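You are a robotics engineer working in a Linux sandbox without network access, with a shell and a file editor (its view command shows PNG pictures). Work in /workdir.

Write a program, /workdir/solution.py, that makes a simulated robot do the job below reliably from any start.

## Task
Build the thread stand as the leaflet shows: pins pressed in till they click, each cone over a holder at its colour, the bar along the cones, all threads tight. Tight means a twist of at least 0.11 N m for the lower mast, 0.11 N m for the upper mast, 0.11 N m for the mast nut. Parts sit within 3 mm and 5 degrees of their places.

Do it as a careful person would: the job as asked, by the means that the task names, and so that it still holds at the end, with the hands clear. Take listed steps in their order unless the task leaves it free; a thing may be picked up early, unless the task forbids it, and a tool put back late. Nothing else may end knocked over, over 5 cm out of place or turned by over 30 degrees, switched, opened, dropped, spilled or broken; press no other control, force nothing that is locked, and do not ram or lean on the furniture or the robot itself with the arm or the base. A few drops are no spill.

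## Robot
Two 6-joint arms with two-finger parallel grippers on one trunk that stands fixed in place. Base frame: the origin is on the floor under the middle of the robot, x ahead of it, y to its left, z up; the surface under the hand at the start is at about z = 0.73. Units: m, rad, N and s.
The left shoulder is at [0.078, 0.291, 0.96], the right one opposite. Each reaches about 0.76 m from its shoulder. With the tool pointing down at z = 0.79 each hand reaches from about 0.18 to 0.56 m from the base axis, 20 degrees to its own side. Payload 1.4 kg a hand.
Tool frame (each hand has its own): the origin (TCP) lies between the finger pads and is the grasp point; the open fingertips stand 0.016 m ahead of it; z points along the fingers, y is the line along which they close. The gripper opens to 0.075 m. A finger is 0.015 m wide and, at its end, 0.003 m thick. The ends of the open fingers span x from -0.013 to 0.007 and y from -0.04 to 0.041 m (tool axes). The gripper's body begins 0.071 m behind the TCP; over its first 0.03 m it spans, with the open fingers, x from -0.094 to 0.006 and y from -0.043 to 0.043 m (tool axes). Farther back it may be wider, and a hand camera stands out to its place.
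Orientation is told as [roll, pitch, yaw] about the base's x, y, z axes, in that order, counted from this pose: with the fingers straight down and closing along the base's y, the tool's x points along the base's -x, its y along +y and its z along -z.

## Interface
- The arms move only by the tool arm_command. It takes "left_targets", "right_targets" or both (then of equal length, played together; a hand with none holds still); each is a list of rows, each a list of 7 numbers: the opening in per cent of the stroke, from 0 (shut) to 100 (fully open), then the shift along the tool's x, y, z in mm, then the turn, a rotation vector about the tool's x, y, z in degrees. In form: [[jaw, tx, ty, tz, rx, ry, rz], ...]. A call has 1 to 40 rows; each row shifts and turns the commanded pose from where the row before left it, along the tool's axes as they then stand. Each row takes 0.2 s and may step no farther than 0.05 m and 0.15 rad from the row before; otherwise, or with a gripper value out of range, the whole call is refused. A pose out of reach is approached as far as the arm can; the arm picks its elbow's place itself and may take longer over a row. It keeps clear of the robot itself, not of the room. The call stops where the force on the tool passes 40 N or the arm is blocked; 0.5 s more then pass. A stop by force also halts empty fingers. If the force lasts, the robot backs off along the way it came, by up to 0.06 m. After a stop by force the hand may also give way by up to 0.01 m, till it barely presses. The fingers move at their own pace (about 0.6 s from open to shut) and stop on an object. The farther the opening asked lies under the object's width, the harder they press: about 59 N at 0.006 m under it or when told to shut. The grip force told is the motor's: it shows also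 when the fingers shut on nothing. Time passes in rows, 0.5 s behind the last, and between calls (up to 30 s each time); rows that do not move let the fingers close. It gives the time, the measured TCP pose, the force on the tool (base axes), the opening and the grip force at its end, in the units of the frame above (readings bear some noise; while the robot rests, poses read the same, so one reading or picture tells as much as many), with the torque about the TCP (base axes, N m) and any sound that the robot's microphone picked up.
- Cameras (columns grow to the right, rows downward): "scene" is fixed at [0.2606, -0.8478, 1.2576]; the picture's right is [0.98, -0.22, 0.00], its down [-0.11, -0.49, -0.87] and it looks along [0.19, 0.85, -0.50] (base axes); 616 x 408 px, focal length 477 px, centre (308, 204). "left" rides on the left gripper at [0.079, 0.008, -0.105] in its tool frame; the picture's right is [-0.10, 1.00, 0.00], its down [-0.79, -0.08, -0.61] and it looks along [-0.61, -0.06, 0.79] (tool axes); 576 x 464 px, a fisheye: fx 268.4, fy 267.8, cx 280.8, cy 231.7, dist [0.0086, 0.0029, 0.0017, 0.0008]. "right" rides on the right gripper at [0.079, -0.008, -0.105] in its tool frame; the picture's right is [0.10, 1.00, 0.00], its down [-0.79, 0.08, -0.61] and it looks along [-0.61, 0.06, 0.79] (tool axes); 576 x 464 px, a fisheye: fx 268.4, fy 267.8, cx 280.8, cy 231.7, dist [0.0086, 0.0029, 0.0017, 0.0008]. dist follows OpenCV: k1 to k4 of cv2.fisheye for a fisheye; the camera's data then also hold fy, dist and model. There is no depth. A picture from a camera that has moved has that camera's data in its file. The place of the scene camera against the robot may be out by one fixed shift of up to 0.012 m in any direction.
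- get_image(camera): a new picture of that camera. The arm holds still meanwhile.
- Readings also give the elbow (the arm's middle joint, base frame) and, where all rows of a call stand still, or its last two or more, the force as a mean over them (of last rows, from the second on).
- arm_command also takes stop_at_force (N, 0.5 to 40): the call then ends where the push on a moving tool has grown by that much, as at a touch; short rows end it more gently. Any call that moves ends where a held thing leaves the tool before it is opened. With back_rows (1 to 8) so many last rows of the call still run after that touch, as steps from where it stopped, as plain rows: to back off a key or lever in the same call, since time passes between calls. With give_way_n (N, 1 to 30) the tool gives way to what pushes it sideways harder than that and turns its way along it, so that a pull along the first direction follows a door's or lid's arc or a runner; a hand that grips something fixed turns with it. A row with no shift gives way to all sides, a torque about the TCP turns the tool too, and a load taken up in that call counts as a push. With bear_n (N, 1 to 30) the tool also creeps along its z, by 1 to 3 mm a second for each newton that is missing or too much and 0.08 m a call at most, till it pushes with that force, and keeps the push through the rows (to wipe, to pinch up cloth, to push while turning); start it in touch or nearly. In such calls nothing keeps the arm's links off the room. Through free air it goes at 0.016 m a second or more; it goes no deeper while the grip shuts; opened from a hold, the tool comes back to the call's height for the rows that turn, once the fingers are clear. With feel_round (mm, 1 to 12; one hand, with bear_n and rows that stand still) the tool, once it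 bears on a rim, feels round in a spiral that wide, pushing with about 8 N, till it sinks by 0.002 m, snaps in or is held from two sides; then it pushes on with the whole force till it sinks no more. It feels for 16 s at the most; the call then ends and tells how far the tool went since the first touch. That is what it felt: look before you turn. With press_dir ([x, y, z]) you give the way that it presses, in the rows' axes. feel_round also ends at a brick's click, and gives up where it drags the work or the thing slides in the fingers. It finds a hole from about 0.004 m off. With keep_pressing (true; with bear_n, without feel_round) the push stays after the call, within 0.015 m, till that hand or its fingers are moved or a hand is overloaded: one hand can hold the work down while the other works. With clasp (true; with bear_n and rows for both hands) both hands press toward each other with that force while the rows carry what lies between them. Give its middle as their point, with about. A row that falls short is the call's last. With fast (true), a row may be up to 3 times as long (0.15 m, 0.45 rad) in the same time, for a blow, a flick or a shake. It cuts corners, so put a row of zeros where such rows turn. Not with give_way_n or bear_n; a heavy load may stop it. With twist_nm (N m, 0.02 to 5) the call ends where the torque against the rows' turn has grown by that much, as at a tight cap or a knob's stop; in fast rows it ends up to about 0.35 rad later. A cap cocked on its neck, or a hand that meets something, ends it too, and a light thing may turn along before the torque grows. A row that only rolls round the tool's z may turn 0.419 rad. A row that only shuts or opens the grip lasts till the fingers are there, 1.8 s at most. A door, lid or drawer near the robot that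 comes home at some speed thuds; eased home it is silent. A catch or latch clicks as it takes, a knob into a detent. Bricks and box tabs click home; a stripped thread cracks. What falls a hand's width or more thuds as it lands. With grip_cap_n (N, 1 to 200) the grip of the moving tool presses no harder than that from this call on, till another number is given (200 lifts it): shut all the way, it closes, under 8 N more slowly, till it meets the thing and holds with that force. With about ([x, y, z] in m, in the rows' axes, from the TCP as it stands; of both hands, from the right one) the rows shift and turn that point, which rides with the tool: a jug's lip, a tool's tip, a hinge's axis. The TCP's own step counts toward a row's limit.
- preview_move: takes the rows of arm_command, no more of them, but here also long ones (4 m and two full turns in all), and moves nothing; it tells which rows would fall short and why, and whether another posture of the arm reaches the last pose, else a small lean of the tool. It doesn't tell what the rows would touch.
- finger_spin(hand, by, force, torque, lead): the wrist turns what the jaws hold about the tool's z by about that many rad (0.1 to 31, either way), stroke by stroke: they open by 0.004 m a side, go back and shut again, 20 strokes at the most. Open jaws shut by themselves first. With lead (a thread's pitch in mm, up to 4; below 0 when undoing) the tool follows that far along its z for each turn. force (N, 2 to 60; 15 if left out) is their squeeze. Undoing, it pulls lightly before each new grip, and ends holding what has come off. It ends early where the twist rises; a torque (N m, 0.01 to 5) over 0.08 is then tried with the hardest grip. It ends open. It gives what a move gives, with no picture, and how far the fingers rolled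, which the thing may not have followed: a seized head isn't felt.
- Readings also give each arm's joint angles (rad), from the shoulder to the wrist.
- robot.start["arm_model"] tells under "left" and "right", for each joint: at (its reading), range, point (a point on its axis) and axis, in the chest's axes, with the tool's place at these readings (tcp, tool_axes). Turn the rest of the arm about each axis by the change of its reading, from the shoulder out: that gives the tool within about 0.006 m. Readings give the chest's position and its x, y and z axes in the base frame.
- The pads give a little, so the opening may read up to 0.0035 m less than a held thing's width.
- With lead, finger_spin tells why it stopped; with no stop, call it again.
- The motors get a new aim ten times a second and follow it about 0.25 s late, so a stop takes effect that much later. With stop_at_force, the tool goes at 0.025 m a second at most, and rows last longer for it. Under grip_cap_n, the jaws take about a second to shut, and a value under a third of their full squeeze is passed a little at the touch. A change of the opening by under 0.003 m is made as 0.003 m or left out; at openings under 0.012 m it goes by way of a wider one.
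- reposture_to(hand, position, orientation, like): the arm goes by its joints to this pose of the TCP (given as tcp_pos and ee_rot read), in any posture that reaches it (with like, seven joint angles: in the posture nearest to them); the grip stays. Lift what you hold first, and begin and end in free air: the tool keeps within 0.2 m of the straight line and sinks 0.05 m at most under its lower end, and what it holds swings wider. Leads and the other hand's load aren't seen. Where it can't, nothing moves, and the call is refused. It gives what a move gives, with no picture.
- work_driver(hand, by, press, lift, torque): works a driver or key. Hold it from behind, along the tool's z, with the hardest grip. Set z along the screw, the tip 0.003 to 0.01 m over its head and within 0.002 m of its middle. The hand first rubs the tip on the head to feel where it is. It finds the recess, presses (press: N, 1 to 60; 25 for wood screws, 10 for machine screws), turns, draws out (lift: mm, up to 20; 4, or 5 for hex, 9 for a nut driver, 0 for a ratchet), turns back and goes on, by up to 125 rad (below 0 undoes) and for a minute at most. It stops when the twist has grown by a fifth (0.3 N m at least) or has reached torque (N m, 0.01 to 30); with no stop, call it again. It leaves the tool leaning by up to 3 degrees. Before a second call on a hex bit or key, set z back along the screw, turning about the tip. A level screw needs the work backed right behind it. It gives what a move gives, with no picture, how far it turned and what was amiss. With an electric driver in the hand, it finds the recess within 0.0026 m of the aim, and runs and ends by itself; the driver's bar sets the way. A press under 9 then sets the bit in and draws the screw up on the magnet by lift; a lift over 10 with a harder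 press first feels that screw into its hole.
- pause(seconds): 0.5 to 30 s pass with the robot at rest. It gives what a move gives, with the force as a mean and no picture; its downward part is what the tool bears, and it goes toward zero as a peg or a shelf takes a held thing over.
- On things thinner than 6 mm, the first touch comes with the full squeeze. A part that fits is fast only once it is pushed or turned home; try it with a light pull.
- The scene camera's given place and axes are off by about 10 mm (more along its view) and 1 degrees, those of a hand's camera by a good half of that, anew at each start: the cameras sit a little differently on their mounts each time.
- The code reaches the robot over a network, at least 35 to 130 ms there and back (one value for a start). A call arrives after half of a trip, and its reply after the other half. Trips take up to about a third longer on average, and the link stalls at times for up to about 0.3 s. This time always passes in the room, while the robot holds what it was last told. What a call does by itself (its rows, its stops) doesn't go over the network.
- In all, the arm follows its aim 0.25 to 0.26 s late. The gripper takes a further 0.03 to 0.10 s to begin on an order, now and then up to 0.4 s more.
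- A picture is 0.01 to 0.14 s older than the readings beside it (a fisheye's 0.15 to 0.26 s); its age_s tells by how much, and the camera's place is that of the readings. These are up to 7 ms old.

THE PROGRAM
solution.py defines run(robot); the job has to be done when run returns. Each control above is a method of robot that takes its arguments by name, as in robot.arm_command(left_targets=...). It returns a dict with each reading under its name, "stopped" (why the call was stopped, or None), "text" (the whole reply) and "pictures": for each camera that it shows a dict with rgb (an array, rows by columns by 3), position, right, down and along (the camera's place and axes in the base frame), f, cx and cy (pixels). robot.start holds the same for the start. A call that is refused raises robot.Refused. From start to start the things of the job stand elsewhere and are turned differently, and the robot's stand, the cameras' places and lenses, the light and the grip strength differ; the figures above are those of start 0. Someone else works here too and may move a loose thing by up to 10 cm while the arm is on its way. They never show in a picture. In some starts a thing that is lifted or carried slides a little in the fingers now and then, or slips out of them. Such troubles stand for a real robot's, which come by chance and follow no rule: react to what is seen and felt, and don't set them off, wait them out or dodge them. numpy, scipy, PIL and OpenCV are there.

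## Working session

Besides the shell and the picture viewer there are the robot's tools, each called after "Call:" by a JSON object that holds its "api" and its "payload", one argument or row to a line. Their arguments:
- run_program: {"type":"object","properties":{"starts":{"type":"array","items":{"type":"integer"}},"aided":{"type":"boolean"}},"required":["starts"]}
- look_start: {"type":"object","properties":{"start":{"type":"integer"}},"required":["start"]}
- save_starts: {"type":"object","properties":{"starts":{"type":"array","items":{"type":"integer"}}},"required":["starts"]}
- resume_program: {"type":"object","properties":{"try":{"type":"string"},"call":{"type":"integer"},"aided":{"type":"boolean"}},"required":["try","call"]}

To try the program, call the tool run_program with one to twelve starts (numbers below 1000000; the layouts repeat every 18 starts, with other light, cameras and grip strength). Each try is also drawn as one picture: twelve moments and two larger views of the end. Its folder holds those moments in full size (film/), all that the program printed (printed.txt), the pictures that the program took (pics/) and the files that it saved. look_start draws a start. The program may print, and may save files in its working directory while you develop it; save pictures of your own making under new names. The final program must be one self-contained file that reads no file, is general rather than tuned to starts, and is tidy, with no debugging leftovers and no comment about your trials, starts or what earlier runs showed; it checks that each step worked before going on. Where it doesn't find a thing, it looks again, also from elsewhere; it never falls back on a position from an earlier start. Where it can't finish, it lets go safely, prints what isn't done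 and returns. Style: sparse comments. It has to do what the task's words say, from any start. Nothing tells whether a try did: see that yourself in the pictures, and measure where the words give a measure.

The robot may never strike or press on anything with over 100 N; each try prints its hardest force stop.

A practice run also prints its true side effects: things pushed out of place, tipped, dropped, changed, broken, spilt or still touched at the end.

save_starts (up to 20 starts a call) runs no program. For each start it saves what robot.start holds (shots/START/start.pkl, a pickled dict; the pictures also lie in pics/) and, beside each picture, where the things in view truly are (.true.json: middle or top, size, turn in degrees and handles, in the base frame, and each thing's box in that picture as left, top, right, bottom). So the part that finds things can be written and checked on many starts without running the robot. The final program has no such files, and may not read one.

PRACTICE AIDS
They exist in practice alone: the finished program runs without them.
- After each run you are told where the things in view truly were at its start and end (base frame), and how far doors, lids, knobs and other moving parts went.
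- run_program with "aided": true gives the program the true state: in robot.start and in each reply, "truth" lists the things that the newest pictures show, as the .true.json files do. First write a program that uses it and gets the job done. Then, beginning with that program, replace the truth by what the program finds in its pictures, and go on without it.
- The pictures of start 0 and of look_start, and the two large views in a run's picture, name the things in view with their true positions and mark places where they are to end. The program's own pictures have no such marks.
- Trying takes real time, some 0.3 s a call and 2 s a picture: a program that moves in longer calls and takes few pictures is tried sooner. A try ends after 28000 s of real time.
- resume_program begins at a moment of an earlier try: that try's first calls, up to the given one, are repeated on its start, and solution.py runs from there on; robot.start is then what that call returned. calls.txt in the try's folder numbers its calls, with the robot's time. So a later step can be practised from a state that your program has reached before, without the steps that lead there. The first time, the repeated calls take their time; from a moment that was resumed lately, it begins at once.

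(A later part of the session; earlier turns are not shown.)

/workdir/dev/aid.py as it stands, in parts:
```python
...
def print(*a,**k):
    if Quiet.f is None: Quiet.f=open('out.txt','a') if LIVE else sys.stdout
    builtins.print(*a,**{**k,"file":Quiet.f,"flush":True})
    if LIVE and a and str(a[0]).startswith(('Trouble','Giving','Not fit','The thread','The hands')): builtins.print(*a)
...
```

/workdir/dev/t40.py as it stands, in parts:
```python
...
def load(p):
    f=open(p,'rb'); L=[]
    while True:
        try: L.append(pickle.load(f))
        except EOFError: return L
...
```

Call:
{"api": "run_program", "payload": {
  "starts": [198,199,200,201,202,203,204,205,206]
}}

```text
start 198: the program ran to its end; ended at 1525 s after 753 calls; force stops 0; side effects: none; picture: runs/053_start198/film.png
truly, at the start (base frame, m): cone stand base middle [0.63, -0.038, 0.749], turned 85.0 degrees; cone holder middle [0.468, 0.385, 0.748], turned 102.0 degrees; brown thread cone middle [0.496, -0.423, 0.785], turned -168.0 degrees; cone holder middle [0.334, 0.197, 0.748], turned -62.0 degrees; blue thread cone middle [0.327, -0.35, 0.785], turned 153.0 degrees; cone holder middle [0.296, 0.125, 0.748], turned -77.0 degrees; black thread cone middle [0.56, -0.321, 0.785], turned -21.0 degrees; cone holder middle [0.342, -0.003, 0.748], turned -175.0 degrees; red thread cone middle [0.393, -0.447, 0.785], turned 16.0 degrees; thread guide bar middle [0.432, -0.061, 0.736], turned -84.0 degrees; spool pin middle [0.47, 0.312, 0.776], turned -14.0 degrees; spool pin middle [0.46, 0.269, 0.776], turned -14.0 degrees; spool pin middle [0.449, 0.227, 0.776], turned -14.0 degrees; spool pin middle [0.439, 0.184, 0.776], turned -14.0 degrees; lower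 mast middle [0.551, 0.269, 0.807], turned 25.0 degrees; upper mast middle [0.576, 0.215, 0.804], turned 25.0 degrees
truly, at the end (base frame, m): cone stand base middle [0.442, -0.071, 0.749], turned 87.0 degrees; brown thread cone middle [0.427, -0.215, 0.804], turned -111.0 degrees; blue thread cone middle [0.433, -0.134, 0.804], turned -129.0 degrees; black thread cone middle [0.438, -0.006, 0.804], turned 34.0 degrees; red thread cone middle [0.444, 0.073, 0.804], turned 83.0 degrees; thread guide bar middle [0.436, -0.07, 0.963], turned -92.0 degrees; lower mast middle [0.436, -0.07, 0.818], turned -15.0 degrees; upper mast middle [0.436, -0.07, 0.925], turned -7.0 degrees; mast nut middle [0.436, -0.07, 0.98], turned -178.0 degrees; pin block middle [0.452, 0.245, 0.744], turned -104.0 degrees; peg board middle [0.556, 0.244, 0.744], turned -66.0 degrees
The thread stand is built.

start 199: the program ran to its end; ended at 1538 s after 813 calls; force stops 0; side effects: cone blue on the floor; picture: runs/053_start199/film.png
truly, at the start (base frame, m): cone stand base middle [0.573, -0.108, 0.749], turned -111.0 degrees; cone holder middle [0.427, 0.403, 0.748], turned -145.0 degrees; brown thread cone middle [0.496, -0.491, 0.785], turned 34.0 degrees; cone holder middle [0.352, 0.305, 0.748], turned 179.0 degrees; blue thread cone middle [0.336, -0.23, 0.785], turned -135.0 degrees; cone holder middle [0.386, 0.181, 0.748], turned -84.0 degrees; black thread cone middle [0.43, -0.385, 0.785], turned 168.0 degrees; cone holder middle [0.366, 0.099, 0.748], turned 7.0 degrees; red thread cone middle [0.331, -0.43, 0.785], turned -6.0 degrees; thread guide bar middle [0.415, -0.163, 0.736], turned -87.0 degrees; spool pin middle [0.465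, 0.307, 0.776], turned -5.0 degrees; spool pin middle [0.461, 0.263, 0.776], turned -5.0 degrees; spool pin middle [0.457, 0.219, 0.776], turned -5.0 degrees; spool pin middle [0.453, 0.175, 0.776], turned -5.0 degrees; lower mast middle [0.667, 0.216, 0.807], turned 14.0 degrees; upper mast middle [0.681, 0.157, 0.804], turned 14.0 degrees
truly, at the end (base frame, m): cone stand base middle [0.435, -0.073, 0.749], turned -117.0 degrees; brown thread cone middle [0.508, 0.054, 0.804], turned 110.0 degrees; cone holder middle [0.375, -0.204, 0.767], turned 120.0 degrees; cone holder middle [0.411, -0.133, 0.767], turned -55.0 degrees; black thread cone middle [0.43, -0.385, 0.785], turned 168.0 degrees; cone holder middle [0.47, -0.017, 0.767], turned -57.0 degrees; red thread cone middle [0.331, -0.43, 0.785], turned -6.0 degrees; thread guide bar middle [0.333, 0.077, 0.736], turned -90.0 degrees; spool pin middle [0.47, -0.017, 0.777], turned -40.0 degrees; spool pin middle [0.375, -0.203, 0.777], turned -51.0 degrees; spool pin middle [0.411, -0.132, 0.777], turned -38.0 degrees; lower mast middle [0.441, -0.076, 0.818], turned -22.0 degrees; upper mast middle [0.441, -0.076, 0.925], turned -15.0 degrees; mast nut middle [0.6, -0.361, 0.741], turned -140.0 degrees; pin block middle [0.452, 0.242, 0.744], turned -96.0 degrees
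Trouble: the blue thread cone slipped out of the fingers.
Trouble: the blue thread cone isn't in sight.
Trouble: the blue thread cone isn't in sight.
Trouble: the blue thread cone isn't in sight.
Trouble: the blue thread cone isn't in sight.
Trouble: the blue thread cone isn't in sight.
Giving up: trying again didn't help.
Not fitted: blue thread cone, black thread cone, red thread cone, thread guide bar, mast nut.

start 200: the program ran to its end; ended at 1477 s after 735 calls; force stops 0; side effects: none; picture: runs/053_start200/film.png
truly, at the start (base frame, m): cone stand base middle [0.583, -0.115, 0.749], turned 97.0 degrees; cone holder middle [0.364, 0.329, 0.748], turned 73.0 degrees; brown thread cone middle [0.568, -0.435, 0.785], turned -45.0 degrees; cone holder middle [0.382, 0.165, 0.748], turned -92.0 degrees; blue thread cone middle [0.336, -0.373, 0.785], turned 105.0 degrees; cone holder middle [0.405, 0.091, 0.748], turned -89.0 degrees; black thread cone middle [0.428, -0.357, 0.785], turned -80.0 degrees; cone holder middle [0.309, 0.08, 0.748], turned 174.0 degrees; red thread cone middle [0.43, -0.547, 0.785], turned 55.0 degrees; thread guide bar middle [0.44, -0.135, 0.736], turned -87.0 degrees; spool pin middle [0.452, 0.296, 0.776], turned 8.0 degrees; spool pin middle [0.458, 0.252, 0.776], turned 8.0 degrees; spool pin middle [0.464, 0.208, 0.776], turned 8.0 degrees; spool pin middle [0.47, 0.165, 0.776], turned 8.0 degrees; lower mast middle [0.622, 0.238, 0.807], turned 1.0 degrees; upper mast middle [0.623, 0.178, 0.804], turned 1.0 degrees
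truly, at the end (base frame, m): cone stand base middle [0.431, -0.086, 0.749], turned 94.0 degrees; brown thread cone middle [0.434, -0.23, 0.804], turned 10.0 degrees; blue thread cone middle [0.428, -0.15, 0.804], turned -159.0 degrees; black thread cone middle [0.418, -0.022, 0.804], turned -19.0 degrees; red thread cone middle [0.415, 0.058, 0.804], turned 133.0 degrees; thread guide bar middle [0.424, -0.087, 0.963], turned -85.0 degrees; lower mast middle [0.424, -0.086, 0.818], turned -37.0 degrees; upper mast middle [0.424, -0.086, 0.925], turned -29.0 degrees; mast nut middle [0.424, -0.086, 0.98], turned 121.0 degrees; pin block middle [0.459, 0.228, 0.744], turned -83.0 degrees; peg board middle [0.612, 0.21, 0.744], turned -90.0 degrees
The thread stand is built.

start 201: the program ran to its end; ended at 1553 s after 783 calls; force stops 0; side effects: none; picture: runs/053_start201/film.png
truly, at the start (base frame, m): cone stand base middle [0.567, -0.02, 0.749], turned -85.0 degrees; cone holder middle [0.399, 0.48, 0.748], turned -141.0 degrees; brown thread cone middle [0.56, -0.33, 0.785], turned 0.0 degrees; cone holder middle [0.334, 0.381, 0.748], turned 118.0 degrees; blue thread cone middle [0.337, -0.26, 0.785], turned 119.0 degrees; cone holder middle [0.325, 0.203, 0.748], turned -94.0 degrees; black thread cone middle [0.482, -0.276, 0.785], turned -84.0 degrees; cone holder middle [0.343, 0.081, 0.748], turned 145.0 degrees; red thread cone middle [0.376, -0.365, 0.785], turned -7.0 degrees; thread guide bar middle [0.432, 0.005, 0.736], turned -81.0 degrees; spool pin middle [0.425, 0.353, 0.776], turned -1.0 degrees; spool pin middle [0.424, 0.309, 0.776], turned -1.0 degrees; spool pin middle [0.423, 0.265, 0.776], turned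 -1.0 degrees; spool pin middle [0.422, 0.221, 0.776], turned -1.0 degrees; lower mast middle [0.565, 0.296, 0.807], turned 5.0 degrees; upper mast middle [0.57, 0.237, 0.804], turned 5.0 degrees
truly, at the end (base frame, m): cone stand base middle [0.434, -0.02, 0.749], turned -78.0 degrees; brown thread cone middle [0.409, 0.123, 0.804], turned 54.0 degrees; blue thread cone middle [0.427, 0.043, 0.804], turned 133.0 degrees; black thread cone middle [0.452, -0.084, 0.804], turned 2.0 degrees; red thread cone middle [0.471, -0.16, 0.804], turned 53.0 degrees; thread guide bar middle [0.439, -0.019, 0.963], turned -78.0 degrees; lower mast middle [0.44, -0.019, 0.818], turned -32.0 degrees; upper mast middle [0.44, -0.019, 0.925], turned -27.0 degrees; mast nut middle [0.44, -0.019, 0.98], turned -113.0 degrees; pin block middle [0.421, 0.287, 0.744], turned -91.0 degrees; peg board middle [0.564, 0.265, 0.744], turned -87.0 degrees
The thread stand is built.

start 202: the program ran to its end; ended at 1721 s after 891 calls; force stops 0; side effects: none; picture: runs/053_start202/film.png
truly, at the start (base frame, m): cone stand base middle [0.636, -0.1, 0.749], turned 73.0 degrees; cone holder middle [0.472, 0.358, 0.748], turned -87.0 degrees; brown thread cone middle [0.67, -0.438, 0.785], turned 124.0 degrees; cone holder middle [0.396, 0.235, 0.748], turned -87.0 degrees; blue thread cone middle [0.398, -0.308, 0.785], turned 36.0 degrees; cone holder middle [0.394, 0.062, 0.748], turned 10.0 degrees; black thread cone middle [0.54, -0.393, 0.785], turned -98.0 degrees; cone holder middle [0.379, -0.142, 0.748], turned 155.0 degrees; red thread cone middle [0.381, -0.417, 0.785], turned -107.0 degrees; thread guide bar middle [0.482, -0.136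, 0.736], turned -85.0 degrees; spool pin middle [0.475, 0.221, 0.776], turned 4.0 degrees; spool pin middle [0.478, 0.177, 0.776], turned 4.0 degrees; spool pin middle [0.481, 0.133, 0.776], turned 4.0 degrees; spool pin middle [0.483, 0.089, 0.776], turned 4.0 degrees; lower mast middle [0.641, 0.284, 0.807], turned 16.0 degrees; upper mast middle [0.658, 0.226, 0.804], turned 16.0 degrees
truly, at the end (base frame, m): cone stand base middle [0.46, -0.154, 0.749], turned 76.0 degrees; brown thread cone middle [0.418, -0.291, 0.804], turned -177.0 degrees; blue thread cone middle [0.438, -0.214, 0.804], turned 80.0 degrees; black thread cone middle [0.467, -0.09, 0.804], turned -59.0 degrees; red thread cone middle [0.49, -0.012, 0.804], turned -52.0 degrees; thread guide bar middle [0.452, -0.153, 0.963], turned -104.0 degrees; lower mast middle [0.453, -0.152, 0.818], turned -30.0 degrees; upper mast middle [0.453, -0.152, 0.925], turned -22.0 degrees; mast nut middle [0.453, -0.152, 0.98], turned 75.0 degrees; pin block middle [0.47, 0.15, 0.744], turned -86.0 degrees; peg board middle [0.64, 0.257, 0.744], turned -72.0 degrees
Trouble: the brown thread cone slipped out of the fingers.
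The thread stand is built.

start 203: the program ran to its end; ended at 1739 s after 918 calls; force stops 0; side effects: none; picture: runs/053_start203/film.png
truly, at the start (base frame, m): cone stand base middle [0.697, 0.01, 0.749], turned 80.0 degrees; cone holder middle [0.531, 0.475, 0.748], turned 3.0 degrees; brown thread cone middle [0.686, -0.323, 0.785], turned -114.0 degrees; cone holder middle [0.453, 0.385, 0.748], turned -88.0 degrees; blue thread cone middle [0.424, -0.221, 0.785], turned -15.0 degrees; cone holder middle [0.447, 0.247, 0.748], turned -95.0 degrees; black thread cone middle [0.604, -0.275, 0.785], turned -90.0 degrees; cone holder middle [0.411, 0.041, 0.748], turned -84.0 degrees; red thread cone middle [0.527, -0.441, 0.785], turned 166.0 degrees; thread guide bar middle [0.496, -0.087, 0.736], turned -87.0 degrees; spool pin middle [0.534, 0.366, 0.776], turned 2.0 degrees; spool pin middle [0.536, 0.322, 0.776], turned 2.0 degrees; spool pin middle [0.537, 0.278, 0.776], turned 2.0 degrees; spool pin middle [0.539, 0.234, 0.776], turned 2.0 degrees; lower mast middle [0.652, 0.324, 0.807], turned 27.0 degrees; upper mast middle [0.68, 0.271, 0.804], turned 27.0 degrees
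truly, at the end (base frame, m): cone stand base middle [0.494, -0.025, 0.749], turned 78.0 degrees; brown thread cone middle [0.458, -0.166, 0.804], turned -93.0 degrees; blue thread cone middle [0.476, -0.087, 0.804], turned 29.0 degrees; black thread cone middle [0.501, 0.041, 0.804], turned -69.0 degrees; red thread cone middle [0.516, 0.119, 0.804], turned -134.0 degrees; thread guide bar middle [0.487, -0.024, 0.963], turned -102.0 degrees; lower mast middle [0.488, -0.024, 0.818], turned -10.0 degrees; upper mast middle [0.488, -0.024, 0.925], turned -2.0 degrees; mast nut middle [0.488, -0.024, 0.98], turned -129.0 degrees; pin block middle [0.535, 0.3, 0.744], turned -88.0 degrees; peg board middle [0.657, 0.298, 0.744], turned -60.0 degrees
The thread stand is built.

start 204: the program ran to its end; ended at 1626 s after 778 calls; force stops 0; side effects: none; picture: runs/053_start204/film.png
truly, at the start (base frame, m): cone stand base middle [0.572, 0.001, 0.749], turned -99.0 degrees; cone holder middle [0.351, 0.376, 0.748], turned -169.0 degrees; brown thread cone middle [0.537, -0.448, 0.785], turned 166.0 degrees; cone holder middle [0.434, 0.147, 0.748], turned -66.0 degrees; blue thread cone middle [0.383, -0.34, 0.785], turned -71.0 degrees; cone holder middle [0.343, 0.247, 0.748], turned -67.0 degrees; black thread cone middle [0.486, -0.322, 0.785], turned -68.0 degrees; cone holder middle [0.359, 0.007, 0.748], turned -43.0 degrees; red thread cone middle [0.395, -0.483, 0.785], turned 152.0 degrees; thread guide bar middle [0.43, -0.07, 0.736], turned -85.0 degrees; spool pin middle [0.436, 0.359, 0.776], turned 1.0 degrees; spool pin middle [0.436, 0.315, 0.776], turned 1.0 degrees; spool pin middle [0.437, 0.271, 0.776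], turned 1.0 degrees; spool pin middle [0.437, 0.227, 0.776], turned 1.0 degrees; lower mast middle [0.556, 0.307, 0.807], turned 14.0 degrees; upper mast middle [0.571, 0.248, 0.804], turned 14.0 degrees
truly, at the end (base frame, m): cone stand base middle [0.449, -0.02, 0.749], turned -106.0 degrees; brown thread cone middle [0.495, 0.12, 0.804], turned -132.0 degrees; blue thread cone middle [0.473, 0.042, 0.804], turned -99.0 degrees; black thread cone middle [0.437, -0.085, 0.804], turned -4.0 degrees; red thread cone middle [0.416, -0.161, 0.804], turned -158.0 degrees; thread guide bar middle [0.455, -0.022, 0.963], turned -107.0 degrees; lower mast middle [0.455, -0.021, 0.818], turned -24.0 degrees; upper mast middle [0.455, -0.021, 0.925], turned -18.0 degrees; mast nut middle [0.455, -0.021, 0.98], turned 168.0 degrees; pin block middle [0.435, 0.293, 0.744], turned -89.0 degrees; peg board middle [0.557, 0.278, 0.744], turned -77.0 degrees
The thread stand is built.

start 205: the program ran to its end; ended at 1484 s after 707 calls; force stops 0; side effects: none; picture: runs/053_start205/film.png
truly, at the start (base frame, m): cone stand base middle [0.499, 0.046, 0.749], turned 73.0 degrees; cone holder middle [0.258, 0.542, 0.748], turned 57.0 degrees; brown thread cone middle [0.381, -0.371, 0.785], turned 13.0 degrees; cone holder middle [0.219, 0.373, 0.748], turned 176.0 degrees; blue thread cone middle [0.232, -0.232, 0.785], turned -157.0 degrees; cone holder middle [0.22, 0.246, 0.748], turned 67.0 degrees; black thread cone middle [0.482, -0.239, 0.785], turned -35.0 degrees; cone holder middle [0.244, 0.16, 0.748], turned 22.0 degrees; red thread cone middle [0.219, -0.387, 0.785], turned -118.0 degrees; thread guide bar middle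 [0.341, -0.014, 0.736], turned -91.0 degrees; spool pin middle [0.308, 0.412, 0.776], turned -5.0 degrees; spool pin middle [0.304, 0.368, 0.776], turned -5.0 degrees; spool pin middle [0.3, 0.324, 0.776], turned -5.0 degrees; spool pin middle [0.295, 0.281, 0.776], turned -5.0 degrees; lower mast middle [0.437, 0.441, 0.807], turned -32.0 degrees; upper mast middle [0.405, 0.39, 0.804], turned -32.0 degrees
truly, at the end (base frame, m): cone stand base middle [0.452, 0.029, 0.749], turned 74.0 degrees; brown thread cone middle [0.404, -0.109, 0.804], turned 54.0 degrees; blue thread cone middle [0.429, -0.031, 0.804], turned -21.0 degrees; black thread cone middle [0.465, 0.095, 0.804], turned -85.0 degrees; red thread cone middle [0.486, 0.17, 0.804], turned -41.0 degrees; thread guide bar middle [0.445, 0.031, 0.963], turned -105.0 degrees; lower mast middle [0.446, 0.031, 0.818], turned -89.0 degrees; upper mast middle [0.446, 0.031, 0.925], turned -81.0 degrees; mast nut middle [0.446, 0.031, 0.98], turned -103.0 degrees; pin block middle [0.302, 0.346, 0.744], turned -95.0 degrees; peg board middle [0.419, 0.415, 0.744], turned -122.0 degrees; teal coat button middle [0.511, -0.629, 0.742], turned 82.0 degrees
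The thread stand is built.

start 206: the program ran to its end; ended at 1657 s after 802 calls; force stops 0; side effects: none; picture: runs/053_start206/film.png
truly, at the start (base frame, m): cone stand base middle [0.575, -0.048, 0.749], turned -68.0 degrees; cone holder middle [0.317, 0.346, 0.748], turned 26.0 degrees; brown thread cone middle [0.454, -0.452, 0.785], turned 118.0 degrees; cone holder middle [0.332, 0.274, 0.748], turned -77.0 degrees; blue thread cone middle [0.336, -0.221, 0.785], turned -3.0 degrees; cone holder middle [0.337, 0.162, 0.748], turned 8.0 degrees; black thread cone middle [0.516, -0.315, 0.785], turned 175.0 degrees; cone holder middle [0.327, 0.039, 0.748], turned 86.0 degrees; red thread cone middle [0.336, -0.467, 0.785], turned -17.0 degrees; thread guide bar middle [0.418, -0.126, 0.736], turned -92.0 degrees; spool pin middle [0.415, 0.33, 0.776], turned 10.0 degrees; spool pin middle [0.423, 0.286, 0.776], turned 10.0 degrees; spool pin middle [0.43, 0.243, 0.776], turned 10.0 degrees; spool pin middle [0.438, 0.199, 0.776], turned 10.0 degrees; lower mast middle [0.628, 0.285, 0.807], turned -31.0 degrees; upper mast middle [0.597, 0.233, 0.804], turned -31.0 degrees
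truly, at the end (base frame, m): cone stand base middle [0.457, -0.053, 0.749], turned -65.0 degrees; brown thread cone middle [0.404, 0.082, 0.804], turned -172.0 degrees; blue thread cone middle [0.434, 0.009, 0.804], turned 6.0 degrees; black thread cone middle [0.49, -0.11, 0.804], turned -84.0 degrees; red thread cone middle [0.524, -0.181, 0.804], turned -1.0 degrees; thread guide bar middle [0.462, -0.05, 0.963], turned -66.0 degrees; lower mast middle [0.462, -0.05, 0.818], turned -54.0 degrees; upper mast middle [0.462, -0.05, 0.925], turned -64.0 degrees; mast nut middle [0.462, -0.05, 0.98], turned -15.0 degrees; pin block middle [0.46, 0.18, 0.744], turned -71.0 degrees; peg board middle [0.606, 0.259, 0.744], turned -122.0 degrees
Trouble: the spool pin isn't where it was.
Trouble: the cone holder has been moved.
The thread stand is built.
```

```bash
cd /workdir && ls runs/053_start199 && ls runs/053_start199/pics | wc -l && grep -n "left the tool\|thud" runs/053_start199/calls.txt | head; head -5 runs/053_start199/calls.txt; wc -l runs/053_start199/calls.txt; ls runs/053_start199/film
```

```text
calls.txt
film
film.png
pics
printed.txt
solution.py
412
1 0.8 s reposture_to
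2 3.4 s arm_command
3 4.2 s reposture_to
4 5.8 s arm_command
5 5.8 s get_image
813 runs/053_start199/calls.txt
00_0s.png
01_45s.png
02_108s.png
03_157s.png
04_252s.png
05_351s.png
06_542s.png
07_754s.png
08_935s.png
09_1093s.png
10_1353s.png
11_1538s.png
```

View /workdir/runs/053_start199/film.png

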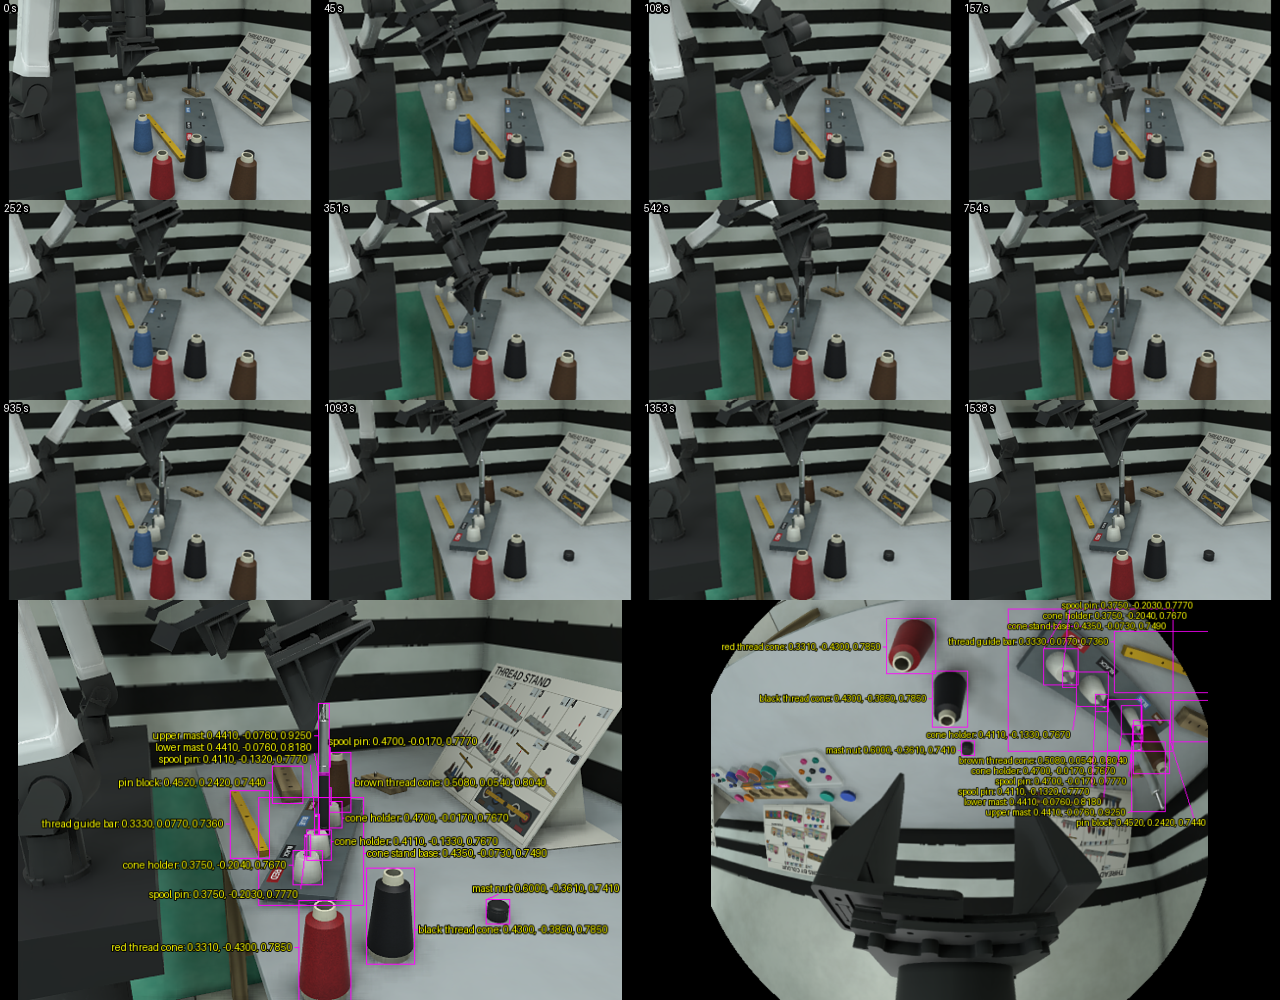

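```bash
cd /workdir && awk '$2>1020 && $2<1100' runs/053_start199/calls.txt; ls runs/053_start199/pics | grep png | sed -n 60,125p | tr '\n' ' '; cat runs/053_start199/printed.txt; cat dev/mont.py; cat runs/053_start199/pics/$(ls runs/053_start199/pics | grep json | sed -n 100p)
```

```text
543 1022.5 s arm_command
544 1023.5 s arm_command
545 1024.4 s arm_command
546 1025.4 s arm_command
547 1026.4 s arm_command
548 1027.3 s arm_command
549 1028.9 s arm_command
550 1031.7 s arm_command
551 1031.8 s get_image
552 1037.3 s arm_command
553 1043.7 s arm_command
554 1043.7 s get_image
555 1046.6 s arm_command
556 1047.6 s arm_command
557 1048.5 s arm_command
558 1050.6 s arm_command
559 1052.6 s arm_command
560 1054.5 s arm_command
561 1057.3 s arm_command
562 1058.3 s pause
563 1059.1 s reposture_to
564 1062.3 s arm_command
565 1062.3 s get_image
566 1064.3 s arm_command
567 1064.4 s get_image
568 1066.8 s arm_command
569 1066.8 s get_image
570 1068.8 s arm_command
571 1068.9 s get_image
572 1070.7 s arm_command
573 1073.4 s arm_command
574 1073.4 s get_image
575 1075.4 s arm_command
576 1075.5 s get_image
577 1077.9 s arm_command
578 1077.9 s get_image
579 1079.9 s arm_command
580 1080.0 s get_image
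581 1085.7 s arm_command
582 1088.9 s arm_command
583 1089.0 s get_image
584 1091.4 s arm_command
585 1091.4 s get_image
586 1093.4 s arm_command
587 1093.5 s get_image
588 1095.5 s arm_command
589 1098.7 s arm_command
590 1098.7 s get_image
211_right.png 213_right.png 215_right.png 219_left.png 229_left.png 242_left.png 246_left.png 253_left.png 278_left.png 280_left.png 287_left.png 320_left.png 322_left.png 329_left.png 343_left.png 345_left.png 353_left.png 416_left.png 419_left.png 427_left.png 484_left.png 487_left.png 497_left.png 512_left.png 515_right.png 529_right.png 541_right.png 544_left.png 553_left.png 563_left.png 565_left.png 571_left.png 582_left.png 585_right.png 591_right.png 604_right.png 608_left.png 619_left.png 621_left.png 623_left.png 625_left.png 628_right.png 630_right.png 632_right.png 634_right.png 637_left.png 639_left.png 642_left.png 645_right.png 647_right.png 649_right.png 652_left.png 654_left.png 656_left.png 658_left.png 661_right.png 663_right.png 665_right.png 667_right.png 671_left.png 673_left.png 675_left.png 677_left.png 680_right.png 682_right.png 684_right.png Trouble: the blue thread cone slipped out of the fingers.
Trouble: the blue thread cone isn't in sight.
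Trouble: the blue thread cone isn't in sight.
Trouble: the blue thread cone isn't in sight.
Trouble: the blue thread cone isn't in sight.
Trouble: the blue thread cone isn't in sight.
Giving up: trying again didn't help.
Not fitted: blue thread cone, black thread cone, red thread cone, thread guide bar, mast nut.
import pickle, numpy as np, cv2, sys
def load(s): return pickle.load(open(f'/workdir/shots/{s}/start.pkl','rb'))
for cam in ['scene','left','right']:
  for k in range(3):
    ims=[]
    for s in range(6*k,6*k+6):
        im=load(s)['pictures'][cam]['rgb'][:,:,::-1].copy()
        cv2.putText(im,str(s),(10,30),0,1,(0,255,255),2)
        ims.append(im)
    M=np.vstack([np.hstack(ims[:3]),np.hstack(ims[3:])])
    cv2.imwrite(f'/workdir/v/m_{cam}{k}.png',M)
im=load(1)['pictures']['scene']['rgb'][60:240,340:530,::-1]
cv2.imwrite('/workdir/v/leaf.png',cv2.resize(im,None,fx=6,fy=6,interpolation=cv2.INTER_CUBIC))
{"position": [0.1949, 0.3119, 1.1235], "right": [-0.1779, 0.984, 0.0102], "down": [0.7622, 0.1312, 0.634], "along": [0.6225, 0.1206, -0.7733], "f": 268.4, "cx": 280.8, "cy": 231.7, "fy": 267.8, "dist": [0.0086, 0.0029, 0.0017, 0.0008], "model": "fisheye", "age_s": 0.238}
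```

```bash
cd /workdir && python3 - <<'EOF'
import cv2,numpy as np,json
d='runs/053_start199/pics/'
n=['604_right','608_left','619_left','621_left','628_right','630_right']
ims=[]
for k in n:
    im=cv2.imread(d+k+'.png'); cv2.putText(im,k,(10,30),0,1,(0,255,255),2); ims.append(im); print(k,json.load(open(d+k+'.json'))['position'])
cv2.imwrite('v/s199.png',np.vstack([np.hstack(ims[:3]),np.hstack(ims[3:])]))
EOF
```

```text
604_right [0.4146, -0.0276, 0.93]
608_left [0.2714, -0.1798, 0.8859]
619_left [0.1891, 0.135, 1.1154]
621_left [0.2769, 0.1385, 1.0987]
628_right [0.183, -0.1346, 1.1177]
630_right [0.2764, -0.1413, 1.1028]
```

View /workdir/v/s199.png

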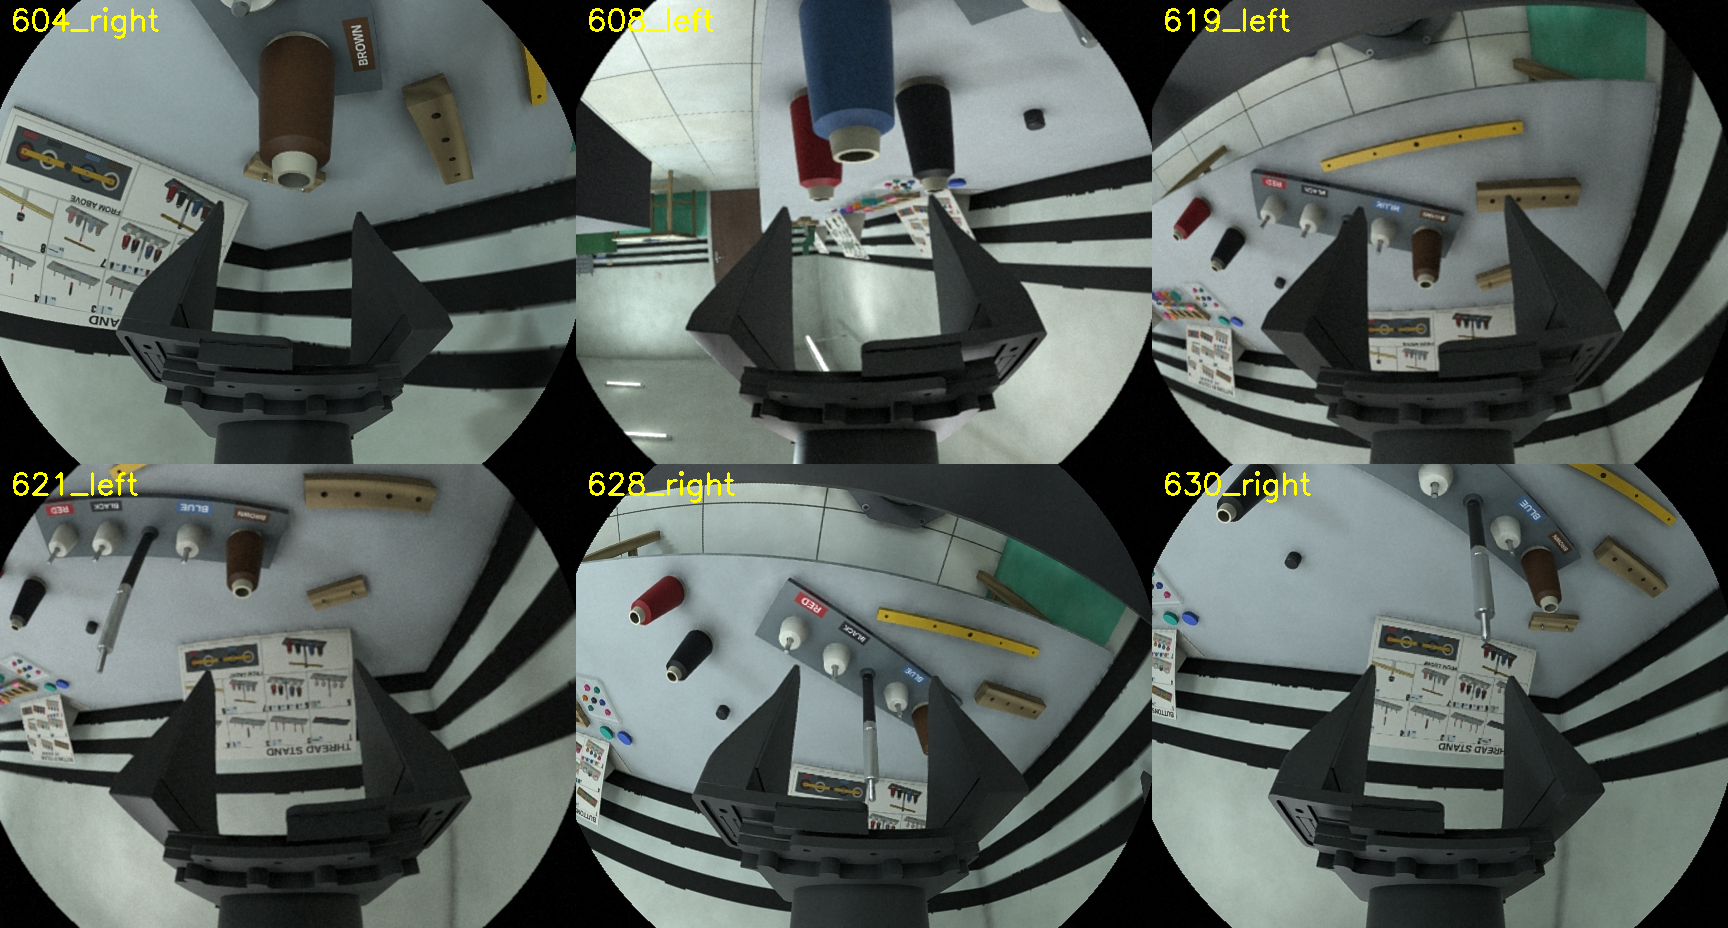

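```bash
cd /workdir && sed -n 40,200p dev/dry.py; cat dev/off.py
```

```text
        for t in things: t.T=M@t.T
        for g in groups(things): nudge(rng,g,things,.02*level,.1*level,.02)
    return things,rng
def no_learn(*a): pass
class Dummy: T=np.eye(4)
def lying(s): return math.pi/2+min(np.arange(0,.3,.005),key=lambda a:tf(stance(s,math.pi/2+a),s.middle)[2])
class Fit:
    score=0
    def __init__(s,*a): pass
class DryArm(Arm):
    def play(s,poses,jaws=None,**o):
        w=s.w; s.text,s.stopped='',None; w.calls+=1; w.rows+=len(poses)
        if 'twist_nm' in o and w.turned>THREADED[s.held.shape]/PITCH-.3: s.text='torque grew'; return False
        Q=[s.kin.ik(T) for T in poses]
        if any(q is None for q in Q): w.flag('UNREACH %s'%where()); raise Trouble('unreachable row')
        by=where()
        if 'go' not in by.split('<')[:2]:
            c=s.T@s.grip if s.held else s.T; p=c[:3,3]
            near=[t for t in w.things if t is s.held or t.shape in HOLDS and (norm((t.p-p)[:2])<.02 or t.shape is BAR and norm(t.p-p)<.08) or t is w.base and 'haul' in by]
            g=w.room(s,near,alone='pass_over' in by,load=False).clearance(Q[::2]).min()
            if g<-.004: w.flag('TOUCH %.0f %s'%(g*1e3,by))
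        s.way=0.; s.q=Q[-1]; s.command=s.reading=poses[-1]
        if jaws: s.jaw=jaws[-1]
        if s.jaw: s.width=s.jaw
        elif s.held: s.width=HOLDS[s.held.shape].across-.001
        else: s.width=w.expect
        return True
    def realign(s): s.adrift=False
    def strain(s,*a): return np.zeros(6)
def where(): return '<'.join(f.name for f in traceback.extract_stack()[-3:-8:-1] if f.name not in('follow','slide'))
_press=Mating.press
Mating.press=lambda s,z,f:_press(s,z-.0015*(sys._getframe(1).f_code.co_name=='offer'),f)
Mating.press_in=lambda s,seat:s.press(PLATE-.012,1) or True
class Dry(Builder):
    def flag(s,m):
        if m not in s.flags: s.flags.append(m)
    def look(s,arm):
        for a in s.arms:
            if a.held: a.held.T=a.T@a.grip
        return Dummy
    def cover(s,v): pass
    def sight(s,thing,v):
        if thing is s.base and sys._getframe(1).f_code.co_name=='haul' and s.hauled:
            s.hauled=False; return thing.T@shift(0,AXIS_Y,0)@flat(*s.rng.normal(0,.003,2),s.rng.normal(0,.04),0)@shift(0,-AXIS_Y,0)
        s.hauled=sys._getframe(1).f_code.co_name=='haul'
        return thing.T
    def haul(s,*a): s.expect=.007; super().haul(*a)
    def grasp(s,plan):
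        s.expect=HOLDS[plan.thing.shape].across-.001; s.picks+=1
        if s.picks==s.victim and (plan.thing.shape not in FAST or s.loose(plan.thing.name)):
            g=[g for g in groups(s.things) if plan.thing in g][0]
            if nudge(s.rng,g,s.things,.1,.3,lim=s.bounds.left-.07): s.moved=g[0].name; raise Trouble('moved')
        return super().grasp(plan)
    def check_things(s,v): pass
    def frame_in(s,v): return s.base.T
    def search(s,*a): pass
    def pick(s,plan):
        s.src=plan.thing.p.copy(); super().pick(plan)
    def offer(s,arm,seat):
        t=arm.held; s.offers+=1
        if s.offers in s.drops and not t.fallen:
            goal=seated(s.base.T,seat)[:3,3]; rest=[x for x in s.things if x is not t]; top=relief(rest); S=Solids(rest+CHEST)
            for _ in range(500):
                p=s.src+s.rng.uniform(0,.8)*(goal-s.src)+s.rng.normal(0,.04,3); sh=t.shape
                if sh is BAR: sh=EDGEWISE; T=flat(*p[:2],s.rng.uniform(0,7))
                else: T=flat(*p[:2],s.rng.uniform(0,7))@stance(sh,math.pi if sh in(HOLDER,NUT) and s.rng.random()<.25 else lying(sh))
                z=lookup(top,tf(T,sh.middle)[None,:2])[0]
                if z>.025: continue
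                T=raised(T,z)
                if (S.distance(tf(T,sh.balls[:,:3]))-sh.balls[:,3]).min()>-.001 and p[0]>.2: break
            else: return super().offer(arm,seat)
            t.T,t.shape,t.fallen,t.under=T,sh,True,[s.base]*int(z>0); arm.held=None; arm.width=0
            s.asides.append('DROP '+t.name[-6:]+' on'*int(z>0)+' inv'*int(lean_of(T)>3)); s.pics.append(draw(s.things,t.name,s.ground)); raise Slip(t)
        return super().offer(arm,seat)
    def regard_held(s,arm,v,d=False):
        if s.sides and s.side_view(arm) is None: s.flag('noside '+arm.held.name[-6:])
    def bar_turn(s,bar):
        if all(s.vantage(arm,bar,lambda way:0,.17) is None for arm in s.arms): s.flag('no bar view')
        return 0
    def examine(s,*a): return 1,np.zeros(6)
    def find_base(s): s.things=[]; s.survey(); s.things=[s.base]; s.bounds=s.bounds._replace(far=max(s.bounds.far,tf(s.base.T,corners(-.195,.195,-.055,.055,0))[:,0].max()+.04))
    def calibrate(s,count,doubt):
        for arm in s.arms:
            s.rest(s.other(arm)); arm.jaw=STROKE; Q=list(s.calibration_looks(arm,count))
            if len(Q)<count: s.flag('few looks')
            for q in Q[:2]: s.go(arm,q)
    def list_things(s,views): s.things=list(s.world)
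def dev_note(w,*a):
    if VERB and a[0] in('plan','aside','site','rescue','passes'): print('  ',*map(fmt,a))
    if a[0]=='plan' and a[1]<getattr(w,'worst',(9,))[0] and a[1]>-9: w.worst=(round(float(a[1]),2),a[2][1][-6:])
    if a[0]=='site': w.asides.append('site %.2f %.2f'%tuple(a[2])+' bar'*bool(a[3])+' legs %d'%len(a[1]))
    if a[0]=='aside': w.asides.append(a[1].split()[-1])
    if a[0]=='passes': w.asides+=['lay']*len(a[2])
def dev_mark(w,*a): w.stage=a[0]
def dev_lag(*a): pass
def dev_fit(*a): pass
def dev_trouble(w):
    e=sys.exc_info()
    if str(e[1])!='moved': w.flag('%s: %s @%s'%(w.stage,e[1],'<'.join(f.name for f in traceback.extract_tb(e[2])[::-1][:4])))
_print=print
def print(*a,**k):
    if VERB or not str(a[0]).startswith(('Trouble','Giving')): _print(*a,**k)
def setup(seed,level):
    class R: start=pickle.load(open(f'/workdir/shots/{seed%18}/start.pkl','rb')); Refused=KeyError
    w=Dry(R); w.world,w.rng=layout(seed,level); w.base=w.world[[t.name for t in w.world].index('cone stand base')]; w.base.shape.order=COLOURS
    w.flags,w.calls,w.rows,w.picks,w.asides,w.stage,w.moved,w.hauled=[],0,0,0,[],'start','',False
    w.offers=0; w.pics=[]; w.drops=set(w.rng.choice(np.arange(1,20),int(os.environ.get('DROPS',0)),False))
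    w.victim=int(w.rng.integers(1,19)) if level else -1; w.sides=bool(os.environ.get('SIDES'))
    for a in w.arms:
        a.__class__=DryArm; a.w=w; a.friction=np.zeros(6); a.learn=no_learn; a.cal.set(a.cal.MEAN+w.rng.normal(size=29)*a.cal.SIGMA*(level>0)*.8)
    return w
def dry(seed,level):
    w=setup(seed,level)
    first=draw(w.world); t0=time.process_time(); left=w.build()
    print(seed,'FAIL '+w.stage if left else 'ok','%.0fs'%(time.process_time()-t0),'rows',w.rows,'aside',w.asides,getattr(w,'worst',''),w.moved and 'moved '+w.moved,*['\n      '+f for f in w.flags[:4]],flush=True)
    if left or VERB: cv2.imwrite(f'/workdir/v/dry{seed}.png',np.hstack([first,*w.pics[-1:],draw(w.things,str(seed),w.ground)]))
    return w
if __name__=='__main__':
    for seed in range(int(sys.argv[1]),int(sys.argv[2])): dry(seed,float(sys.argv[3]) if len(sys.argv)>3 else 0)
import glob,sys,time
for p in sorted(glob.glob('/workdir/src/*.py'))+['/workdir/dev/aid.py']: exec(compile(open(p).read(),p,'exec'))
SETS=sorted(glob.glob('/workdir/runs/0*/data.pk'))
def load(path):
    d=undump(path); w=d['w']; w.things=[]; G=w.base.T@inv(d['B0'])
    for v in d["sv"]+d["cv"]: revive(v); v.hands=[h+(None,None) if len(h)==4 else h for h in v.hands]; w.cover(v)
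    T=truth_things(d['truth'])
    for t in d['truth']:
        if t['name']=='mast nut': T.append(Thing('mast nut',NUT,flat(*t['centre'][:2])))
    P=np.array([t.p for t in T if t.shape is PIN]); e=P[P[:,1].argmax()]-P[P[:,1].argmin()]
    T.append(Thing('pin rack',PIN_RACK,flat(*P.mean(0)[:2],math.atan2(e[1],e[0]))))
    P=np.array([t.p for t in T if t.shape in(LOWER,UPPER)]); e=P[1]-P[0]
    T.append(Thing('mast rack',MAST_RACK,flat(*P.mean(0)[:2],math.atan2(e[1],e[0]))))
    for t in T: t.T=G@t.T
    d['things']=T; return d
```

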